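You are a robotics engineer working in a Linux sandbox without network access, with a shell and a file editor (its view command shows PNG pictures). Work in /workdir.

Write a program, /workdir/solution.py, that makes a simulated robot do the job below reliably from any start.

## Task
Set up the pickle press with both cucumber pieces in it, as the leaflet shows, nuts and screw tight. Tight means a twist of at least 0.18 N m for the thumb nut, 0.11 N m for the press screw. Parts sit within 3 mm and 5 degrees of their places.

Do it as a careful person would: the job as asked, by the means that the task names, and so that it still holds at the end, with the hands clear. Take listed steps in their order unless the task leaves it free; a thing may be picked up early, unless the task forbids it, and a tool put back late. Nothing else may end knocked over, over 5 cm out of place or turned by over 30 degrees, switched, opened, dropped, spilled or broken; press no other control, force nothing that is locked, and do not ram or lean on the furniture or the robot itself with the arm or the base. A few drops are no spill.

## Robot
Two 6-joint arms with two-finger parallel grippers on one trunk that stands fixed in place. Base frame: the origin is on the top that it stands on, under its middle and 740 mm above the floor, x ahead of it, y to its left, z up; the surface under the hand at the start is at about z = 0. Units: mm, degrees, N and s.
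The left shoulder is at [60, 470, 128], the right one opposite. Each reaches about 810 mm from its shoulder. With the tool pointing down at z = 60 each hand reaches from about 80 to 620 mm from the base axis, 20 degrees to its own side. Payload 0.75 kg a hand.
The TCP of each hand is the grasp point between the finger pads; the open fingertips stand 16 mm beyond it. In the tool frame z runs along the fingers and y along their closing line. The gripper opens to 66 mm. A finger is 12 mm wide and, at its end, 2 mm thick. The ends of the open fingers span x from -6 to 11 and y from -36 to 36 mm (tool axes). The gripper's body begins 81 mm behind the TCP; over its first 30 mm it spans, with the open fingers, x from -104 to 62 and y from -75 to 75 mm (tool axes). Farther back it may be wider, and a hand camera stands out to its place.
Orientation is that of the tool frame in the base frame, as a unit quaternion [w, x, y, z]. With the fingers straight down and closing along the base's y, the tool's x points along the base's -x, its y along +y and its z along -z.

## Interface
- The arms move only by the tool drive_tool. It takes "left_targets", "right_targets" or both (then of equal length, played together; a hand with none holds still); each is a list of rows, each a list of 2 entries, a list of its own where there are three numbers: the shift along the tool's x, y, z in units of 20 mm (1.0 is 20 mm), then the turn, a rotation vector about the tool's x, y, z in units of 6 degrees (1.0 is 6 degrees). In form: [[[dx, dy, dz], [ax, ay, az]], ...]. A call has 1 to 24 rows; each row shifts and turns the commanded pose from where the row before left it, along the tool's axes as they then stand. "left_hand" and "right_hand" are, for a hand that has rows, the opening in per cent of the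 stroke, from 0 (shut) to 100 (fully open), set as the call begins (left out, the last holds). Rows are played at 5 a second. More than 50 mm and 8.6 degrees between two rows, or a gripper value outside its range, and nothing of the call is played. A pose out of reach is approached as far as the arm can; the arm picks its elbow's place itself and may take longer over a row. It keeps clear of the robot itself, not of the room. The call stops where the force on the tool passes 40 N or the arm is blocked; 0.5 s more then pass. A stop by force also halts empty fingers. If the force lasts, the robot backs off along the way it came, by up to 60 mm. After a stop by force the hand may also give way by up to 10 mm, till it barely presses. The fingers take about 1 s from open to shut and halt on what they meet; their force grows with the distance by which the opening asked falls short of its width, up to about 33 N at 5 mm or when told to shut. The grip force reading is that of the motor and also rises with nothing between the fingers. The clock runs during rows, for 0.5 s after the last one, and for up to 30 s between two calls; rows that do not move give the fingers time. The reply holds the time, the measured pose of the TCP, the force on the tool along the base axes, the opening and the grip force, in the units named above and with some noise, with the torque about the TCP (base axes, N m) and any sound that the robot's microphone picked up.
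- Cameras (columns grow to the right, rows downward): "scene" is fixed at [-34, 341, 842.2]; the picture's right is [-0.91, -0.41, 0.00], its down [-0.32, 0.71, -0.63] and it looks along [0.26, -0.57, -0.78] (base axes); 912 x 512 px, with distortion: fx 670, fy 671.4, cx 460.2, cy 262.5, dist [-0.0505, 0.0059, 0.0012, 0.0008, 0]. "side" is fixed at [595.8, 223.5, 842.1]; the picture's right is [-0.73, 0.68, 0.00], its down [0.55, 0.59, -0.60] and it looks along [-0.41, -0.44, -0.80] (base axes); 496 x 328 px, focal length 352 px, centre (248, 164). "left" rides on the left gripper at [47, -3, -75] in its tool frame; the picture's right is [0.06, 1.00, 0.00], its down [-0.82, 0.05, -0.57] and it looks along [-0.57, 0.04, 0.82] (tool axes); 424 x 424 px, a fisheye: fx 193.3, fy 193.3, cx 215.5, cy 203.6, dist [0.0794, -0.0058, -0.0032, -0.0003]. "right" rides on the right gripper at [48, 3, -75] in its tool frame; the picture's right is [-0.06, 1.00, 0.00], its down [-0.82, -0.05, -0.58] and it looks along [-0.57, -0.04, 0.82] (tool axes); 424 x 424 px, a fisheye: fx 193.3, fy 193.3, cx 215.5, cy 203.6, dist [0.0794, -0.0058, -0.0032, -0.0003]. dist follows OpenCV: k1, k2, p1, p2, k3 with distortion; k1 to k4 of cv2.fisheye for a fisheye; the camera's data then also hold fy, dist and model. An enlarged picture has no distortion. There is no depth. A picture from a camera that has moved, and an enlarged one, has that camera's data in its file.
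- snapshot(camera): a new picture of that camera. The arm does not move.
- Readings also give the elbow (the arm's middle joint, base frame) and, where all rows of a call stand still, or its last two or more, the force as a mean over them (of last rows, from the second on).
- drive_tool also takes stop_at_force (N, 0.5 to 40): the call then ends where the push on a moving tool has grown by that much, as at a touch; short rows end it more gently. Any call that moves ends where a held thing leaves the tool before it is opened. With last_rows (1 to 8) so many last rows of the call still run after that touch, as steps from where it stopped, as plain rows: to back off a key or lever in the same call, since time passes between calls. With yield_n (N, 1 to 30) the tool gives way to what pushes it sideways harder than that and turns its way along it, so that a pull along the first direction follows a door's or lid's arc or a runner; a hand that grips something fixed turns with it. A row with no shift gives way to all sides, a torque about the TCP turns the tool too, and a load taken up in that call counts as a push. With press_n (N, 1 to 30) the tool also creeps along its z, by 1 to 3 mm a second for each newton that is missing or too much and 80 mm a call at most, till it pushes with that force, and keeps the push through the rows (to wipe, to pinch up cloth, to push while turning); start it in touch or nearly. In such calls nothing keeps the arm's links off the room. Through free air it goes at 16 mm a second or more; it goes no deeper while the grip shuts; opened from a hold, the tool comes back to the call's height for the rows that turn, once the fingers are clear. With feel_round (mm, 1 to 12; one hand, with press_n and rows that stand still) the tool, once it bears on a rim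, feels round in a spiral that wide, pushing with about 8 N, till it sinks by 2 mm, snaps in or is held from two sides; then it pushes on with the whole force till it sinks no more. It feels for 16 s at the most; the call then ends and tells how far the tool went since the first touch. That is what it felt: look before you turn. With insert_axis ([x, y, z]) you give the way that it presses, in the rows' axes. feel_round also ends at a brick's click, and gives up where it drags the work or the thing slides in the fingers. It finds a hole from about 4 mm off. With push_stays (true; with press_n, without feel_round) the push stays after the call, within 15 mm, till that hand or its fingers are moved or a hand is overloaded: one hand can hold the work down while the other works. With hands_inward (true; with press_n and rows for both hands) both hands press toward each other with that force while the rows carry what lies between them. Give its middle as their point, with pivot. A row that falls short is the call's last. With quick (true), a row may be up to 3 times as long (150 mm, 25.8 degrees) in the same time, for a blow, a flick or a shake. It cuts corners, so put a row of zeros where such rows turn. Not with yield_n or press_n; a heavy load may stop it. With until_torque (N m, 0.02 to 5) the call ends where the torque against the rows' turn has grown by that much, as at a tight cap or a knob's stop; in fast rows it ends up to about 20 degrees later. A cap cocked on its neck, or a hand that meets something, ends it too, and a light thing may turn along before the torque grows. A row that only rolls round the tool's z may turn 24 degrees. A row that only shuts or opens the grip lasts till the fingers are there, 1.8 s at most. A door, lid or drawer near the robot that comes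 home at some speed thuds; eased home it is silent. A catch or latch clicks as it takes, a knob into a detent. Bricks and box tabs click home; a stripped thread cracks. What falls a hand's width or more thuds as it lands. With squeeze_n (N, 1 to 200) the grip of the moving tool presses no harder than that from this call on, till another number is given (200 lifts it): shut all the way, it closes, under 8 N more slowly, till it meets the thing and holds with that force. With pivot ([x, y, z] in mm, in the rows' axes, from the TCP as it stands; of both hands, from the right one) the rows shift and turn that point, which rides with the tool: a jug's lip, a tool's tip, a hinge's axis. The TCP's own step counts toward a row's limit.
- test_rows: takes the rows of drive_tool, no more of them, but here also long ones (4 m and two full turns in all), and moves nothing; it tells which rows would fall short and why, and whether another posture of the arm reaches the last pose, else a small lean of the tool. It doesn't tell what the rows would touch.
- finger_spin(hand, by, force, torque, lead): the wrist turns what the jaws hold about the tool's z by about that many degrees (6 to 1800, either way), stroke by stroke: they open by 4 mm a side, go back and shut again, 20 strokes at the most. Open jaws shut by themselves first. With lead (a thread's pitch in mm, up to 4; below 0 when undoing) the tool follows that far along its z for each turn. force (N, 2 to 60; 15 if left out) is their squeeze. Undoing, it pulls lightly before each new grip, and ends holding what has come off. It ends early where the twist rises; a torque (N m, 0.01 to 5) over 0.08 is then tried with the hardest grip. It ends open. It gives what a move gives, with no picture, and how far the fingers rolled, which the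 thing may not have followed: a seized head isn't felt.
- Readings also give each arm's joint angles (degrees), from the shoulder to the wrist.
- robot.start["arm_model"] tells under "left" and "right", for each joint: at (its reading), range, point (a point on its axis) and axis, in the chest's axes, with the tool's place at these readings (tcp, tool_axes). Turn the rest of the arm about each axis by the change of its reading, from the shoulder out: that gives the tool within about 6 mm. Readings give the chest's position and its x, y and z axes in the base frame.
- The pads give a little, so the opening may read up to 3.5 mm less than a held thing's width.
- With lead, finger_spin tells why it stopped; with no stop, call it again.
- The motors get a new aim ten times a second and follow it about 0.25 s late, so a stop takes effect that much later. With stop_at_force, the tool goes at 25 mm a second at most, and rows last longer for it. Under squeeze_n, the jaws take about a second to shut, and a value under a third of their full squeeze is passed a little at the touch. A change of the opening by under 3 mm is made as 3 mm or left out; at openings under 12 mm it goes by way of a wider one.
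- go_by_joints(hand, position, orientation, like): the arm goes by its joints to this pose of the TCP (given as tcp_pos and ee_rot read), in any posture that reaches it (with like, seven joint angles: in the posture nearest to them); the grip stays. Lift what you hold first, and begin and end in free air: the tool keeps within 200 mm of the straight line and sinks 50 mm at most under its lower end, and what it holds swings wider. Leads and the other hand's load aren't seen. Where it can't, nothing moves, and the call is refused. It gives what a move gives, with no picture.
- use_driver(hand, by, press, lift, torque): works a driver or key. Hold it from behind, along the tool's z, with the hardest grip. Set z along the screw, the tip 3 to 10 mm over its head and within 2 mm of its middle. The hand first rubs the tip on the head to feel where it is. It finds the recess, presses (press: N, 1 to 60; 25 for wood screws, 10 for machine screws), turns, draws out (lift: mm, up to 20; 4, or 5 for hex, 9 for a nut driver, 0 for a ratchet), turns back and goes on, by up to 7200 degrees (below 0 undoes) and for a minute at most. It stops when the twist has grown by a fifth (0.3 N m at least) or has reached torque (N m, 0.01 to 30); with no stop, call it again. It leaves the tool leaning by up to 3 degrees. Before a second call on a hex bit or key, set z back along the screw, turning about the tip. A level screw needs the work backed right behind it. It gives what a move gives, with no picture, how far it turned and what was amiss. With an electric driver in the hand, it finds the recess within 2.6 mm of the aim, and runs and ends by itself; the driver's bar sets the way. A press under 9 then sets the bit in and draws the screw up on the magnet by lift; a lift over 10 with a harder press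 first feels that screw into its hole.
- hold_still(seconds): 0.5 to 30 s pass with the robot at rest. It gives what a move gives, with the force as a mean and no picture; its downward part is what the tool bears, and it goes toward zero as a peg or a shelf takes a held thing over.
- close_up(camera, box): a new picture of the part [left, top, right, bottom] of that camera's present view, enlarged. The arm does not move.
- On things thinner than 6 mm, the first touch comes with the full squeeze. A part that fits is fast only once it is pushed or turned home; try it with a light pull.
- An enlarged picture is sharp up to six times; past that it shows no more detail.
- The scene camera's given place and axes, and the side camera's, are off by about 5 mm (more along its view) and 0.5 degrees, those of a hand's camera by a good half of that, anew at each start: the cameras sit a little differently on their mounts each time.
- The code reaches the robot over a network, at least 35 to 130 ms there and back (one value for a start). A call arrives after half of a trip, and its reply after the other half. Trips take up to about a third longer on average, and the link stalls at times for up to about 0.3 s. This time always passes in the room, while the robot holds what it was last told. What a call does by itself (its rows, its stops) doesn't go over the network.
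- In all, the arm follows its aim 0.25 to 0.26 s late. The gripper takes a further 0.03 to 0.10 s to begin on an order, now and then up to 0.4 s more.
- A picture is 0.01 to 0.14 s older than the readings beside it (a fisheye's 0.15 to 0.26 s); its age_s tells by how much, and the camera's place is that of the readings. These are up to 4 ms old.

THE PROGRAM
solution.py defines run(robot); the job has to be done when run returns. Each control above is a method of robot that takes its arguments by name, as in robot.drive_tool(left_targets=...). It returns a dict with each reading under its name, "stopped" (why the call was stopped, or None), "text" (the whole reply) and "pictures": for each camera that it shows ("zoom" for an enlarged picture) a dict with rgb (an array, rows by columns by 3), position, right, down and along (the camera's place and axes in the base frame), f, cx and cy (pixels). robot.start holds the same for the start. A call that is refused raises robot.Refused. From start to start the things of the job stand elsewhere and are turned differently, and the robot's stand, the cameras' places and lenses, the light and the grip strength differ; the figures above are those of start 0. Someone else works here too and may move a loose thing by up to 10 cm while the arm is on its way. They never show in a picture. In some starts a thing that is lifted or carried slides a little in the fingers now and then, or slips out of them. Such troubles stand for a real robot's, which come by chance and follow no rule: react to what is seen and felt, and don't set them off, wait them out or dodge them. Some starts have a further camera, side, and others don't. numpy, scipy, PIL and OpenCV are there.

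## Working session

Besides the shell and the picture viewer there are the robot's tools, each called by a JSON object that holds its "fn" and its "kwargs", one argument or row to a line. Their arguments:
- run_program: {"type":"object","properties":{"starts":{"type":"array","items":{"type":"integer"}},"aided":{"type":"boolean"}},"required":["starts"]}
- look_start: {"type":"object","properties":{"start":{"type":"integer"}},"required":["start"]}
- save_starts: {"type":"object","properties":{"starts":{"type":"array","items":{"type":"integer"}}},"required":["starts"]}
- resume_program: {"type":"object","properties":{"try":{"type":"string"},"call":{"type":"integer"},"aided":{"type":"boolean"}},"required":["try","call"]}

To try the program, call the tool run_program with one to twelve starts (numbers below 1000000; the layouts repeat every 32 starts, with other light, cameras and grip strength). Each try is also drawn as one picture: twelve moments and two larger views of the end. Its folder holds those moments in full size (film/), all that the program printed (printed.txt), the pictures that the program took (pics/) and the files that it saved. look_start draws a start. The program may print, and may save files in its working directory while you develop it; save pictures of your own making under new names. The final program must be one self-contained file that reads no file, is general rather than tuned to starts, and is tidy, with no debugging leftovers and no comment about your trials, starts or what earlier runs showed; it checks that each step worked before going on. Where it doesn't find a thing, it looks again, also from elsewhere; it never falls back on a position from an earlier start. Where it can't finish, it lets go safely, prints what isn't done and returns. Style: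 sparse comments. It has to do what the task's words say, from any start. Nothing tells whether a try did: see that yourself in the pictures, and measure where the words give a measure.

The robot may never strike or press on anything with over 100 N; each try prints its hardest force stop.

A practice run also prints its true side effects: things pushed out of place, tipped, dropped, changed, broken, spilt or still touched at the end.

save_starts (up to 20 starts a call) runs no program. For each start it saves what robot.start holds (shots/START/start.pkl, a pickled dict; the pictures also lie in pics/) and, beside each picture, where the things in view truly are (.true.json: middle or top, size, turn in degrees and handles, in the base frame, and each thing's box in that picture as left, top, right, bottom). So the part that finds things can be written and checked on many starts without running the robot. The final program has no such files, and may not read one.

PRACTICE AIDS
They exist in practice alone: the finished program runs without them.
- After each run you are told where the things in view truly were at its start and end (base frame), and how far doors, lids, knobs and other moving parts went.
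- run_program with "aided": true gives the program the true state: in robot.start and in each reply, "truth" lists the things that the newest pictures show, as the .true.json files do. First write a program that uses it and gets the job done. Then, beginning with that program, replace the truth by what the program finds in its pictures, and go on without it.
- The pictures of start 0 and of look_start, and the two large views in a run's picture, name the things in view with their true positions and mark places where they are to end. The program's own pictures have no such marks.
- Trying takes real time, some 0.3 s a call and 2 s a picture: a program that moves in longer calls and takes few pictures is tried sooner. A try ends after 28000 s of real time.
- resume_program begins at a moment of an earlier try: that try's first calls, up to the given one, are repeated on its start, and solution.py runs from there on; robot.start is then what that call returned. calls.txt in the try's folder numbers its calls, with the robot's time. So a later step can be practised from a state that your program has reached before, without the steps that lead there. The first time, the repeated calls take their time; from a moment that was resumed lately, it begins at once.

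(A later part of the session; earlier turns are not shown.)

View /tmp/a.png

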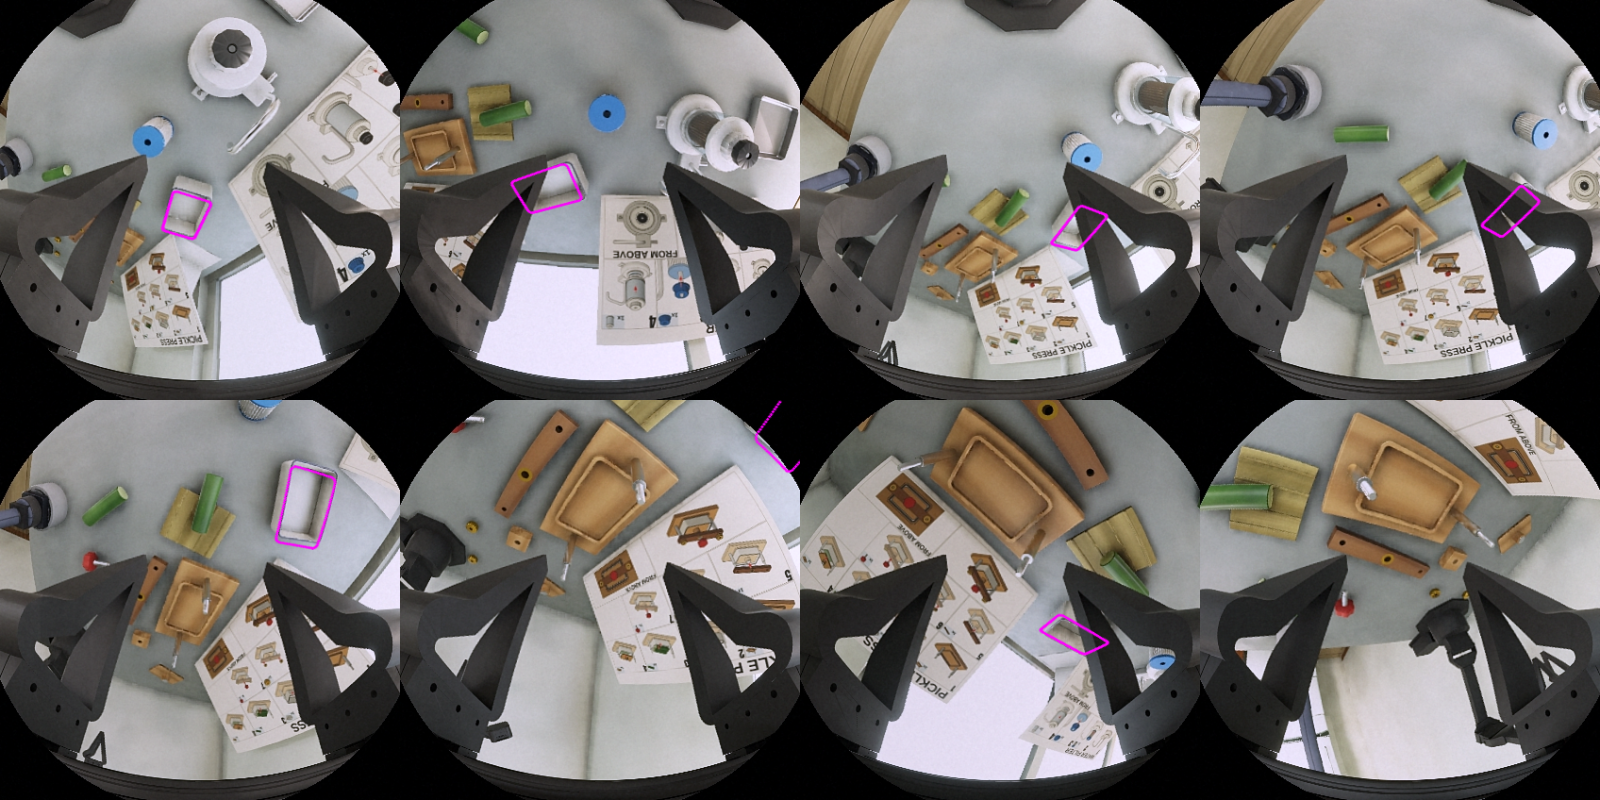

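```bash
cd /workdir && wc -l src/*.py && cat src/10_geom.py src/20_parts.py src/30_fit.py
```

```text
  267 src/10_geom.py
  203 src/20_parts.py
  149 src/30_fit.py
  112 src/40_find.py
  298 src/50_arm.py
  101 src/60_survey.py
  130 src/70_plan.py
  295 src/80_handle.py
  102 src/85_thread.py
  112 src/90_steps.py
 1769 total
"""Assembles the pickle press: dish, cucumbers, lid, yoke, thumb nuts, press screw.

Poses are 4 x 4 matrices in the base frame; lengths are in mm, angles in degrees.
"""
import itertools
from collections import namedtuple
from functools import lru_cache

import cv2
import numpy as np
from scipy.spatial.transform import Rotation

norm = np.linalg.norm


class Failed(Exception):
    """A step cannot be carried on."""


class Retry(Exception):
    """The part is not where it was thought to be; its step begins again."""


# ---------------------------------------------------------------- geometry

def vec(*v):
    return np.array(v, float)


def unit(v):
    return v / (norm(v, axis=-1, keepdims=True) + 1e-12)


def pose(p=(0, 0, 0), R=None):
    T = np.eye(4)
    T[:3, 3] = p
    if R is not None:
        T[:3, :3] = R
    return T


def shift(x=0, y=0, z=0):
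    return pose((x, y, z))


def turn(x=0, y=0, z=0):
    return pose(R=cv2.Rodrigues(np.radians(vec(x, y, z)))[0])


def inv(T):
    return pose(-T[:3, :3].T @ T[:3, 3], T[:3, :3].T)


def apply(T, P):
    return np.asarray(P, float) @ T[:3, :3].T + T[:3, 3]


def rotvec(R):
    return np.degrees(Rotation.from_matrix(R[:3, :3]).as_rotvec())


def nudge(T, twist):
    """T moved by twist[:3] and turned about its own origin by twist[3:], both in base axes."""
    return pose(T[:3, 3] + twist[:3], (turn(*twist[3:]) @ T)[:3, :3])


def between(A, B):
    """The twist that nudges A onto B."""
    return np.r_[B[:3, 3] - A[:3, 3], rotvec(B[:3, :3] @ A[:3, :3].T)]


def blend(A, B, share):
    return nudge(A, between(A, B) * share)


def angle(a, b):
    return np.degrees(np.arctan2(norm(np.cross(a, b)), np.dot(a, b)))


def heading(v):
    return np.degrees(np.arctan2(v[1], v[0]))


def tilt(T):
    return angle(T[:3, 2], (0, 0, 1))


def flat(x, y, z, yaw):
    return shift(x, y, z) @ turn(z=yaw)


def apart(A, B):
    return norm(A[:2, 3] - B[:2, 3])


def halves(T):
    return [T, T @ turn(z=180)]


def nearest(poses, T):
    return min(poses, key=lambda P: norm(between(P, T)))


def around(p, reach):
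    return p[0] - reach, p[0] + reach, p[1] - reach, p[1] + reach


DOWN = turn(y=180)

# ---------------------------------------------------------------- arm kinematics

UPPER, CRANK, FORE, HAND = 300.0, 60.0, 300.0, 199.7
Q_LOW = vec(-170, -100, 25, -120, 10, -168)
Q_HIGH = vec(170, 67, 172, 120, 122, 168)


def chain(shoulder, q):
    """Tool pose, and the axis of each joint with a point on it."""
    A = pose(shoulder) @ turn(z=q[0])
    E = A @ turn(y=q[1]) @ shift(CRANK, 0, UPPER) @ turn(y=q[2])
    W = E @ shift(z=FORE) @ turn(z=q[3]) @ turn(y=q[4])
    T = W @ turn(z=q[5]) @ shift(z=HAND)
    axes = np.array([A[:3, 2], A[:3, 1], A[:3, 1], E[:3, 2], W[:3, 1], W[:3, 2]])
    points = np.array([shoulder, shoulder, E[:3, 3], W[:3, 3], W[:3, 3], W[:3, 3]])
    return T, axes, points


def twists(shoulder, q):
    """The tool's twist for a degree of each joint."""
    T, axes, points = chain(shoulder, q)
    return np.hstack([np.radians(np.cross(axes, T[:3, 3] - points)), axes]).T


def joints(shoulder, T):
    """Joint angles for a tool pose, elbow up; out of reach the elbow comes out straight."""
    w = T[:3, 3] - HAND * T[:3, 2] - shoulder
    r, upper, crank = norm(w[:2]), np.hypot(UPPER, CRANK), np.arctan2(CRANK, UPPER)
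    bend = np.arccos(np.clip((w @ w - upper ** 2 - FORE ** 2) / (2 * upper * FORE), -1, 1))
    lean = np.arctan2(r, w[2]) - np.arctan2(FORE * np.sin(bend), upper + FORE * np.cos(bend))
    q = np.degrees([np.arctan2(w[1], w[0]), lean - crank, bend + crank])
    M = (turn(z=q[0]) @ turn(y=q[1] + q[2]))[:3, :3].T @ T[:3, :3]
    wrist = np.arctan2(M[1, 2], M[0, 2]), np.arccos(np.clip(M[2, 2], -1, 1)), np.arctan2(M[2, 1], -M[2, 0])
    return np.r_[q, np.degrees(wrist)]


class Rig:
    """How an arm and its camera truly lie: joint offsets (6), sag (2) and camera mount (6)."""

    SIGMA = vec(1.5, 1.0, 1.5, 4.0, 2.5, 3.0, 0.8, 0.8, 3.0, 3.0, 3.0, 0.5, 0.5, 0.5)

    def __init__(self, shoulder, mount):
        self.shoulder, self.mount = shoulder, mount
        self.x, self.mean, self.sigma = np.zeros(14), np.zeros(14), self.SIGMA.copy()

    def levers(self, q):
        _, _, points = chain(self.shoulder, q)
        return norm(points[3, :2] - points[1, :2]) / 400 - 1, norm(points[3, :2] - points[2, :2]) / 300 - 1

    def offsets(self, q):
        d = self.x[:6].copy()
        d[1:3] += self.x[6:8] * self.levers(q)
        return d

    def tool(self, q):
        return chain(self.shoulder, q + self.offsets(q))[0]

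    def solve(self, T):
        q = joints(self.shoulder, T)
        return q - self.offsets(q)

    def eye(self):
        """The camera in the tool frame; its mount error turns about the TCP."""
        return pose(self.x[8:11]) @ turn(*self.x[11:]) @ self.mount

    def jacobian(self, q):
        """The camera's twist for each of the 14 figures."""
        T, axes, points = chain(self.shoulder, q + self.offsets(q))
        c, R = (T @ self.eye())[:3, 3], T[:3, :3].T
        J = np.hstack([np.radians(np.cross(axes, c - points)), axes])
        sag = J[1:3] * vec(*self.levers(q))[:, None]
        return np.vstack([J, sag, np.hstack([R, 0 * R]), np.hstack([np.radians(np.cross(R, c - T[:3, 3])), R])]).T


# ---------------------------------------------------------------- cameras

def camera_pose(picture):
    u, _, vt = np.linalg.svd(np.stack([picture["right"], picture["down"], picture["along"]], 1))
    return pose(picture["position"], u @ vt)


def sample(image, uv):
    grid = uv.reshape(len(uv), -1, 2).astype(np.float32)
    out = cv2.remap(image, grid[..., 0], grid[..., 1], cv2.INTER_LINEAR, borderMode=cv2.BORDER_REPLICATE)
    return out.reshape(uv.shape[:-1] + image.shape[2:])


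class View:
    """One picture and where it was taken from."""

    def __init__(self, picture, rig=None, q=None, width=0.0, gain=None):
        self.f = vec(picture["f"], picture.get("fy", picture["f"]))
        self.c = vec(picture["cx"], picture["cy"]) - 0.5
        self.model, self.k = picture.get("model"), picture.get("dist")
        self.rig, self.q, self.width, self.read = rig, q, width, camera_pose(picture)
        self.slack, self.colours = np.zeros(6), None
        rgb = np.asarray(picture["rgb"], np.float32)
        self.gain = self._white(rgb) if gain is None else gain
        self.rgb = rgb * self.gain
        self.size = vec(rgb.shape[1], rgb.shape[0])
        self.place()
        self.mask = self.hand_mask(self.tool, width)

    @staticmethod
    def _white(rgb):
        px = rgb[::3, ::3].reshape(-1, 3)
        top = px.max(1)
        grey = px[(top > 70) & (top < 235) & (np.ptp(px, axis=1) < 0.22 * top)]
        if len(grey) < 200:
            return np.ones(3, np.float32)
        return np.median(grey.mean(1, keepdims=True) / grey, axis=0).astype(np.float32)

    def place(self):
        self.T = nudge(self.rig.tool(self.q) @ self.rig.eye() if self.rig else self.read, self.slack)
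        self.origin = self.T[:3, 3]
        self.tool = self.T @ inv(self.rig.eye()) if self.rig else None

    def project(self, P):
        x, y, z = np.moveaxis((np.asarray(P, float) - self.origin) @ self.T[:3, :3], -1, 0)
        k = self.k
        if self.model == "fisheye":
            r = np.hypot(x, y) + 1e-9
            t = np.arctan2(r, z)
            s = np.minimum(t * t, 2.0)
            g = t * (1 + s * (k[0] + s * (k[1] + s * (k[2] + s * k[3])))) / r
            u, v = x * g, y * g
        else:
            z = np.maximum(z, 1e-3)
            u, v = x / z, y / z
            if k is not None:
                s = np.minimum(u * u + v * v, 2.0)
                g = 1 + s * (k[0] + s * (k[1] + s * k[4]))
                u, v = (u * g + 2 * k[2] * u * v + k[3] * (s + 2 * u * u),
                        v * g + 2 * k[3] * u * v + k[2] * (s + 2 * v * v))
        return np.stack([u, v], -1) * self.f + self.c

    def inside(self, uv, margin=2):
        ok = ((uv > margin) & (uv < self.size - 1 - margin)).all(-1)
        if self.model == "fisheye":
            ok &= norm(uv - self.c, axis=-1) < 1.19 * self.f[0] - margin
        return ok

    def lay_onto(self, thing, seen):
        """Moves the camera so that what it shows at the pose seen comes to lie on the thing."""
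        self.slack = between(self.T, thing.T @ inv(seen) @ self.T)
        self.place()

    def hand_mask(self, tool, width):
        """True where a hand's fingers or their rail fill the picture."""
        mask = np.zeros(self.rgb.shape[:2], np.uint8)
        for piece in gripper_pieces(width):
            uv = np.clip(self.project(apply(tool, piece)), -2e4, 2e4)
            cv2.fillConvexPoly(mask, cv2.convexHull(np.round(uv).astype(np.int32)), 1)
        size = 2 * int(max(3, self.f[0] / 100)) + 1
        return cv2.dilate(mask, np.ones((size, size), np.uint8))

    def shows(self, uv):
        return self.inside(uv) & (sample(self.mask, uv) == 0)


# ---------------------------------------------------------------- the parts

BASE_TOP, SEAT_Z, SEAT_TOP, SHOULDER_Z, STUD_TOP, POST_X = 20.0, 22.0, 28.0, 92.0, 124.0, 90.0
DISH_L, DISH_W, DISH_H, DISH_WALL, DISH_FLOOR = 130.0, 85.0, 50.0, 3.0, 4.0
CUCUMBER_R, LID_H, YOKE_H, NUT_H, STAND_H = 15.0, 30.0, 16.0, 16.0, 22.0
KNOB_HALF, LOBES, SCREW_TIP = 9.0, 1.4, -51.0
NUT_START, NUT_END, SCREW_START, SCREW_END = 115.0, 108.0, 154.0, 137.0

# Solids are upright prisms: length, width, corner radius, bottom, top, x of the middle, wall.
SOLIDS = {
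    "frame": [(224, 130, 2, 0, BASE_TOP, 0, 0), (147, 102, 12, BASE_TOP, SEAT_TOP, 0, 6)]
    + [(16, 16, 8, BASE_TOP, SHOULDER_Z, x, 0) for x in (-POST_X, POST_X)]
    + [(8, 8, 4, SHOULDER_Z, STUD_TOP, x, 0) for x in (-POST_X, POST_X)],
    "dish": [(DISH_L, DISH_W, 10, 0, DISH_H, 0, DISH_WALL), (DISH_L, DISH_W, 10, 0, DISH_FLOOR, 0, 0)],
    "cucumber": [(30, 30, 15, -50, 50, 0, 0)],
    "lid": [(118, 73, 8, 0, 8, 0, 0), (28, 28, 14, 8, LID_H, 0, 0)],
    "yoke": [(216, 34, 1, 0, YOKE_H, 0, 0)],
    "nut": [(28, 28, 14, 0, NUT_H, 0, 0)],
    "screw": [(42, 42, 21, -KNOB_HALF, KNOB_HALF, 0, 0), (12, 12, 6, SCREW_TIP, -KNOB_HALF, 0, 0)],
    "stand": [(48, 48, 1, 0, STAND_H, 0, 0)],
    "board": [(100, 112, 1, 0, 9, 0, 0)],
    "cartridge": [(54, 54, 27, 0, 75, 0, 0)],
}


def prism_distance(P, solid):
    length, width, r, bottom, top, x, wall = solid
    a, b = np.abs(P[..., 0] - x) - length / 2 + r, np.abs(P[..., 1]) - width / 2 + r
    side = np.hypot(np.maximum(a, 0), np.maximum(b, 0)) + np.minimum(np.maximum(a, b), 0) - r
    if wall:
        side = np.abs(side + wall / 2) - wall / 2
    up = np.maximum(bottom - P[..., 2], P[..., 2] - top)
    return np.hypot(np.maximum(side, 0), np.maximum(up, 0)) + np.minimum(np.maximum(side, up), 0)


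@lru_cache(maxsize=None)
def rim_points(length, width, r, step=4.0):
    """Points round a rounded rectangle, with their outward normals."""
    points, normals = [], []
    for k in range(4):
        a, b = (length / 2, width / 2) if k % 2 == 0 else (width / 2, length / 2)
        n, m = int(2 * (b - r) / step), (int(np.clip(r / 2, 4, 7)) if r > 2.5 else 0)
        arc = (np.arange(m) + 0.5) * np.pi / 2 / max(m, 1)
        out = np.column_stack([np.cos(arc), np.sin(arc), 0 * arc])
        side = np.column_stack([np.full(n, a), ((np.arange(n) + 0.5) / max(n, 1) * 2 - 1) * (b - r), np.zeros(n)])
        R = turn(z=90 * k)
        points.append(apply(R, np.vstack([side, vec(a - r, b - r, 0) + r * out])))
        normals.append(apply(R, np.vstack([np.tile(vec(1, 0, 0), (n, 1)), out])))
    return np.vstack(points), np.vstack(normals)


# An edge is (points, tangents, outward directions, look); the look says what changes across it.

def loop(length, width, r, z, look, x=0.0):
    P, N = rim_points(length, width, r)
    return P + (x, 0, z), np.cross((0, 0, 1), N), N, look


def ring(r, z, look, x=0.0):
    return loop(2 * r, 2 * r, r, z, look, x)


def outline(eye, length, width, r, bottom, top, look):
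    P, T, N, _ = loop(length, width, r, 0, look)
    near = ((eye - P) * N).sum(1) > 0
    if eye[2] < bottom:
        near = ~near
    P[:, 2] = np.where(near, bottom, top)
    return P, T, N, look


def end_arc(eye, r, z, outward, look):
    """The half of an end face's rim that is part of the outline."""
    P, T, N, _ = ring(r, z, look)
    keep = (unit(eye - P) * N).sum(1) * np.sign((z - eye[2]) * outward) > 0.12
    return P[keep], T[keep], unit(N[keep] + (0, 0, outward)), look


def knob_rims(eye, outward):
    """At a grazing angle the knob's end face may look pale, and then its near rim shows."""
    slope = (eye[2] * outward - 8) / norm(eye[:2])
    P, T, N, look = ring(20.2, 8.3 * outward, "band")
    near = ((unit(eye - P) * N).sum(1) > 0.12) & (-0.45 < slope < (0.25 if outward > 0 else 0.05))
    rims = [(P[near], T[near], 0 * N[near] + (0, 0, outward), look)]
    return rims if -0.45 < slope < 0.05 else rims + [end_arc(eye, 20.6, 7.6 * outward, outward, "red")]


def flanks(eye, r, bottom, top, look, x=0.0):
    d = eye[:2] - (x, 0)
    z = np.linspace(bottom, top, max(3, int((top - bottom) / 2.5)) if norm(d) > 1.3 * r else 0)
    a = np.arctan2(d[1], d[0]) + np.arccos(min(1, r / (norm(d) + 1e-9))) * np.repeat([1, -1], len(z))
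    N = np.column_stack([np.cos(a), np.sin(a), 0 * a])
    return r * N + np.column_stack([0 * a + x, 0 * a, np.tile(z, 2)]), np.tile(vec(0, 0, 1), (len(a), 1)), N, look


def edges_of(kind, eye):
    if kind == "frame":
        studs = [e for x in (-POST_X, POST_X)
                 for e in (flanks(eye, 4, SHOULDER_Z + 3, STUD_TOP - 2, "steel", x), ring(3, STUD_TOP, "steel", x))]
        return [outline(eye, 224, 130, 1, 0, BASE_TOP, "wood")] + studs
    if kind == "dish":
        return [loop(DISH_L - 2.4, DISH_W - 2.4, 8.8, DISH_H - 0.8, "bead")]
    if kind == "cucumber":
        return [flanks(eye, 14.7, -48, 48, "green")] + [
            end_arc(eye, 14.7, 49.8 * s, s, "green") for s in (-1, 1)]
    if kind == "lid":
        return [outline(eye, 117.2, 72.2, 8, 0, 8, "wood"), ring(10.5, LID_H, "disc")]
    if kind == "yoke":
        return [outline(eye, 215.6, 33.6, 1, 0, YOKE_H, "wood"), ring(6.5, YOKE_H, "hole"), ring(12, YOKE_H, "insert")] + [
            ring(4.6, YOKE_H, "hole", x) for x in (-POST_X, POST_X)]
    if kind == "nut":
        return [ring(13.85, NUT_H, "brass"), ring(4.37, NUT_H, "bore")]
    if kind == "screw":
        return [flanks(eye, 5.8, SCREW_TIP + 9, -12, "steel"), end_arc(eye, 3.8, SCREW_TIP + 0.7, -1, "tip"),
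                flanks(eye, 21.2, -5, 5, "red")] + knob_rims(eye, -1) + knob_rims(eye, 1)
    if kind == "stand":
        return [outline(eye, 48, 48, 1, 0, STAND_H, "wood"), ring(6.2, STAND_H, "hole")]
    if kind == "cartridge":
        return [ring(27, 75, "disc")]
    return [outline(eye, 100, 112, 1, 0, 8, "brass")]


# Weights of red, green and blue that give a value which rises outward across the edge.
LOOKS = {
    "wood": (-1, 0, 1), "hole": (1, 0, 0), "bore": (0.5, 0.5, -0.7), "disc": (1, 0, -1), "insert": (0, -0.6, 1),
    "green": (1, -1, 0), "red": (-1, 1, 0), "brass": (-0.5, -0.5, 1), "dark": (0.4, 0.3, 0.3), "bead": (1, 0, -0.6),
    "band": (0, 1, 0),
}

RESTING = vec(30, 30, 0.3, 0.15, 0.15, 20)


class Thing:
    def __init__(self, kind, T, sigma=RESTING, solids=None):
        self.kind, self.T, self.sigma, self.solids = kind, T, sigma, solids or SOLIDS[kind]
        self.axes = np.eye(3)  # of sigma, which says how far a fit may move the thing
        self.score, self.support, self.seen = 0.0, 0.0, 0

    @property
    def p(self):
        return self.T[:3, 3]

    def distance(self, P):
        Q = apply(inv(self.T), P)
        return np.min([prism_distance(Q, s) for s in self.solids], axis=0)

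    def edges(self, origin):
        return edges_of(self.kind, apply(inv(self.T), origin))

    def skin(self):
        """Points on the surface, in the thing's own frame."""
        return np.vstack([rim_points(length, width, r, 14)[0][::1 + (r > 2.5)] + (x, 0, z)
                          for length, width, r, bottom, top, x, _ in self.solids
                          for z in np.linspace(bottom, top, 2 + int((top - bottom) / 25))])


# The finger's cross-section along the tool's z: z, x from, x to, y from, y to (y from the pad).
FINGER = np.array([(16, -1, 9.5, 0, 2), (-35, -22, 19, 6, 21), (-48, -27, 29, 8, 25), (-60, -31, 27, 9, 25),
                   (-72, -22, 23, 10, 25)], float)


def finger_points(width, side, low=-72.0, high=16.0, step=6.0):
    z = np.linspace(low, high, int((high - low) / step) + 1)
    x0, x1, y0, y1 = (np.interp(z, FINGER[::-1, 0], FINGER[::-1, k]) for k in (1, 2, 3, 4))
    return np.vstack([np.column_stack([x0 + (x1 - x0) * a, side * (width / 2 + y), z])
                      for a in np.linspace(0, 1, 4) for y in (y0, y1)])


def gripper_pieces(width):
    rail = np.array([(x, y, z) for x, z in ((-22, -66), (22, -74)) for y in (-75, -30, 0, 30, 75)], float)
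    return [finger_points(width, s, *span) for s in (-1, 1) for span in ((-35, 16), (-72, -36))] + [rail]


# The rest of the hand as balls (x, y, z, radius): rail, the two cameras, motor and wrist.
BODY = np.array([(0, y, -99, 23) for y in (-56, -28, 0, 28, 56)] + [(48, 0, -82, 17), (30, 0, -105, 20)]
                + [(x, y, -116, 22) for x in (-84, -50) for y in (-5, 5)] + [(0, 0, z, 38) for z in (-130, -165, -200)], float)
HULL = [(190, 180, 10, -240, -60, -21, 0), (80, 120, 10, -60, 26, 0, 0)]


@lru_cache(maxsize=64)
def hand_balls(width):
    fingers = np.vstack([finger_points(width, s, step=9.0) for s in (-1, 1)])
    return np.vstack([np.column_stack([fingers, np.zeros(len(fingers))]), BODY])


class Fingers(Thing):
    """The open fingers, whose outline shows where the camera sits on the hand."""

    def __init__(self, view):
        super().__init__("fingers", view.tool, vec(4, 4, 4, 1e-3, 1e-3, 1e-3), [(1, 1, 0, 0, 1, 0, 0)])
        self.width = view.width

    def edges(self, origin):
        lines = (((8.5, 0.2, 16), (0, 0.2, 16), (0, -1, 0.5)), ((-1.4, 0.45, 14), (-17, 5.3, -24), (-1, -1, 0)),
                 ((9.8, 2.5, 14), (16.6, 15.1, -20), (1, 1, 0)))
        out = []
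        for side, (a, b, n) in itertools.product((-1, 1), lines):
            mirror = vec(1, side, 1)
            P = (np.linspace(a, b, 14) + (0, self.width / 2, 0)) * mirror
            out.append((P, np.tile(unit(P[1] - P[0]), (14, 1)), np.tile(unit(vec(*n)) * mirror, (14, 1)), "dark"))
        return out


# ---------------------------------------------------------------- fitting outlines to pictures

def hidden(P, origin, thing, others):
    """Which points lie behind something, seen from origin."""
    d = origin - P
    steps = np.minimum(np.geomspace(2.5, 160, 26)[None, :], norm(d, axis=1)[:, None])
    Q = P[:, None] + unit(d)[:, None] * steps[..., None]
    out = thing.distance(Q).min(1) < -1.0
    for other in others:
        if other is not thing and other.distance(P).min() < 160:
            out |= other.distance(Q).min(1) < 0.5
    return out


def strength(profile, look, step, width):
    """How much the colours along each search line look like the wanted edge, place by place."""
    lag = int(round((1 if look in ("steel", "tip", "bead", "dark", "hole") else 1.5) / step))
    rise = np.roll(profile, -lag, 1) - np.roll(profile, lag, 1)
    rise /= np.clip(profile.mean((1, 2), keepdims=True) / 120, 0.5, 1)
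    if look in ("steel", "tip"):
        return norm(rise, axis=2) * 0.6
    rise = rise @ np.float32(LOOKS[look])
    if look == "bead":
        half, at = np.round(np.maximum(width, 2) / 2 / step).astype(int)[:, None], np.arange(rise.shape[1])
        inner, outer = (np.take_along_axis(rise, (at + s * half) % len(at), 1) for s in (-1, 1))
        return 1.5 * np.sqrt(np.maximum(-inner, 0) * np.maximum(outer, 0))
    return rise


def match_edges(view, thing, reach, others):
    """Finds the thing's edges within reach (mm) of where its pose puts them."""
    mask = view.mask * (thing.kind != "fingers")
    groups = [g for g in thing.edges(view.origin) if len(g[0]) and (g[3] != "tip" or reach < 3.1)]
    if not groups:
        return None
    local, tangent, outward = (np.vstack([g[k] for g in groups]) for k in range(3))
    group = np.concatenate([np.full(len(g[0]), k) for k, g in enumerate(groups)])
    P, R = apply(thing.T, local), thing.T[:3, :3]
    uv = view.project(P)
    keep = view.inside(uv)
    if keep.any():
        keep[keep] = (sample(mask, uv[keep][:, None])[:, 0] == 0) & ~hidden(P[keep], view.origin, thing, others)
    if keep.sum() < 4:
        return None
    local, P, uv, group = local[keep], P[keep], uv[keep], group[keep]
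    along = (view.project(P + 0.1 * tangent[keep] @ R.T) - uv) * 10
    normal = unit(along[:, ::-1] * (1, -1))
    normal *= np.sign(((view.project(P + 0.1 * outward[keep] @ R.T) - uv) * normal).sum(1))[:, None]
    across = unit(np.cross(P - view.origin, tangent[keep] @ R.T))
    scale = norm(view.project(P + 0.1 * across) - uv, axis=1) * 10
    span = float(np.clip(reach * np.median(scale), 1.5, 70))
    step = 0.5 if span < 10 else 1.0
    pad = 3 + (1.6 * scale.max() if thing.kind == "dish" else 0)
    s = np.arange(-int((span + pad) / step), int((span + pad) / step) + 1) * step
    lines = uv[:, None] + s[None, :, None] * normal[:, None]
    profile = sum(sample(view.rgb, lines + k * unit(along)[:, None]) for k in (-1, 0, 1)) / 3
    score = np.zeros(lines.shape[:2], np.float32)
    for k, g in enumerate(groups):
        if (group == k).any():
            score[group == k] = strength(profile[group == k], g[3], step, 3 * scale[group == k])
    peak = (score >= np.roll(score, 1, 1)) & (score > np.roll(score, -1, 1)) & (np.abs(s) <= span)
    peak &= view.inside(lines) & (sample(mask, lines) == 0)
    best = np.clip((score * peak * (1 - 0.5 * (s / span) ** 2)).argmax(1), 1, len(s) - 2)
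    a, b, c = (score[np.arange(len(best)), best + k] for k in (-1, 0, 1))
    offset = s[best] + step * np.clip((a - c) / (2 * (a - 2 * b + c) - 1e-6), -0.5, 0.5)
    found = (b > 11) & peak[np.arange(len(best)), best]
    lobed = np.array([g[3] == "red" for g in groups])[group]
    noise, near = np.hypot(0.9, scale * np.where(lobed, LOBES, 0.3)), np.hypot(1, scale * np.where(lobed, LOBES, 0.8))
    return dict(view=view, thing=thing, local=local, target=uv + offset[:, None] * normal, normal=normal,
                found=found, scale=scale, span=span, noise=noise, near=near, group=group)


def scan(view, thing, others, reach, step, yaws=(0,)):
    """The thing's pose, shifted and turned on its floor, in which its edges best meet those of the picture."""
    groups = [g for g in thing.edges(view.origin) if g[3] in LOOKS]
    local, outward = (np.vstack([g[k] for g in groups]) for k in (0, 2))
    looks = np.vstack([np.tile(np.float32(LOOKS[g[3]]), (len(g[0]), 1)) for g in groups])
    keep = np.flatnonzero(~hidden(apply(thing.T, local), view.origin, thing, others))
    keep, best = keep[::1 + len(keep) // 70], (0, thing.T)
    shifts = np.mgrid[-reach:reach + 0.1:step, -reach:reach + 0.1:step, 0:1].reshape(3, -1).T
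    for yaw in yaws if len(keep) else ():
        T = nudge(thing.T, vec(0, 0, 0, 0, 0, yaw))
        inner, outer = (view.project(apply(T, local[keep] + s * outward[keep]) + shifts[:, None]) for s in (-step, step))
        rise = ((sample(view.rgb, outer) - sample(view.rgb, inner)) * looks[keep]).sum(-1)
        score = (np.clip(rise, -10, 35) * (view.shows(inner) & view.shows(outer))).sum(1)
        best = max(best, (score.max(), pose(shifts[score.argmax()]) @ T), key=lambda b: b[0])
    return best[1]


def misses(m):
    return ((m["view"].project(apply(m["thing"].T, m["local"])) - m["target"]) * m["normal"]).sum(1)


def fit(views, things, reaches, others=(), slack=None, calibrate=False):
    """Moves the things (and, if asked, the cameras) until their edges lie on those of the pictures."""
    rigs = list({id(v.rig): v.rig for v in views if v.rig}.values()) if calibrate else []
    loose = list(views) if slack is not None else []
    at, size = {}, 0
    for item in list(things) + loose + rigs:
        at[id(item)] = slice(size, size + (14 if isinstance(item, Rig) else 6))
        size = at[id(item)].stop
    begin = [t.T for t in things]
    sigma = np.concatenate([t.sigma for t in things] + [slack if v.rig else vec(5, 5, 5, 0.5, 0.5, 0.5) for v in loose]
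                           + [r.sigma for r in rigs])
    axes = np.eye(size)
    for t in things:
        axes[at[id(t)], at[id(t)]] = np.kron(np.eye(2), t.axes)
    prior = axes @ np.diag(sigma ** -2.0) @ axes.T
    for reach in reaches:
        matches = [match_edges(v, t, reach, others) for v in views for t in things]
        matches = [m for m in matches if m]
        for narrow in (2, 3.5, 5):
            drift = np.concatenate([between(T, t.T) for T, t in zip(begin, things)] + [v.slack for v in loose]
                                   + [r.x - r.mean for r in rigs])
            H, g = prior.copy(), prior @ drift
            by_rig = {id(v): v.rig.jacobian(v.q) for v in views if v.rig and calibrate}
            for m in matches:
                view, thing = m["view"], m["thing"]
                P = apply(thing.T, m["local"])
                uv, r = view.project(P), misses(m)
                pull = np.column_stack([((view.project(P + 0.05 * e) - uv) * m["normal"]).sum(1) * 20 for e in np.eye(3)])
                J = np.zeros((len(P), size))
                J[:, at[id(thing)]] = np.hstack([pull, np.radians(np.cross(P - thing.p, pull))])
                by_view = -np.hstack([pull, np.radians(np.cross(P - view.origin, pull))])
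                if loose:
                    J[:, at[id(view)]] = by_view
                if id(view) in by_rig:
                    J[:, at[id(view.rig)]] = by_view @ by_rig[id(view)]
                w = m["found"] / (1 + (r / np.maximum(m["span"] / narrow, 0.6 * m["noise"])) ** 2) ** 2 / m["noise"] ** 2
                H += J.T @ (J * w[:, None])
                g += J.T @ (w * r)
            move = -np.linalg.solve(H, g)
            for t in things:
                t.T = nudge(t.T, move[at[id(t)]])
            for r in rigs:
                r.x = r.x + move[at[id(r)]]
            for v in loose:
                v.slack = v.slack + move[at[id(v)]]
            for v in views:
                v.place()
    spread = np.sqrt(np.diag(np.linalg.inv(H)))
    for t in things:
        good = [m["found"] & (np.abs(misses(m)) < m["near"]) for m in matches if m["thing"] is t]
        t.seen = int(sum(g.sum() for g in good))
        t.support = t.seen / max(1, sum(len(g) for g in good))
        t.spread = spread[at[id(t)]]
    return matches
```

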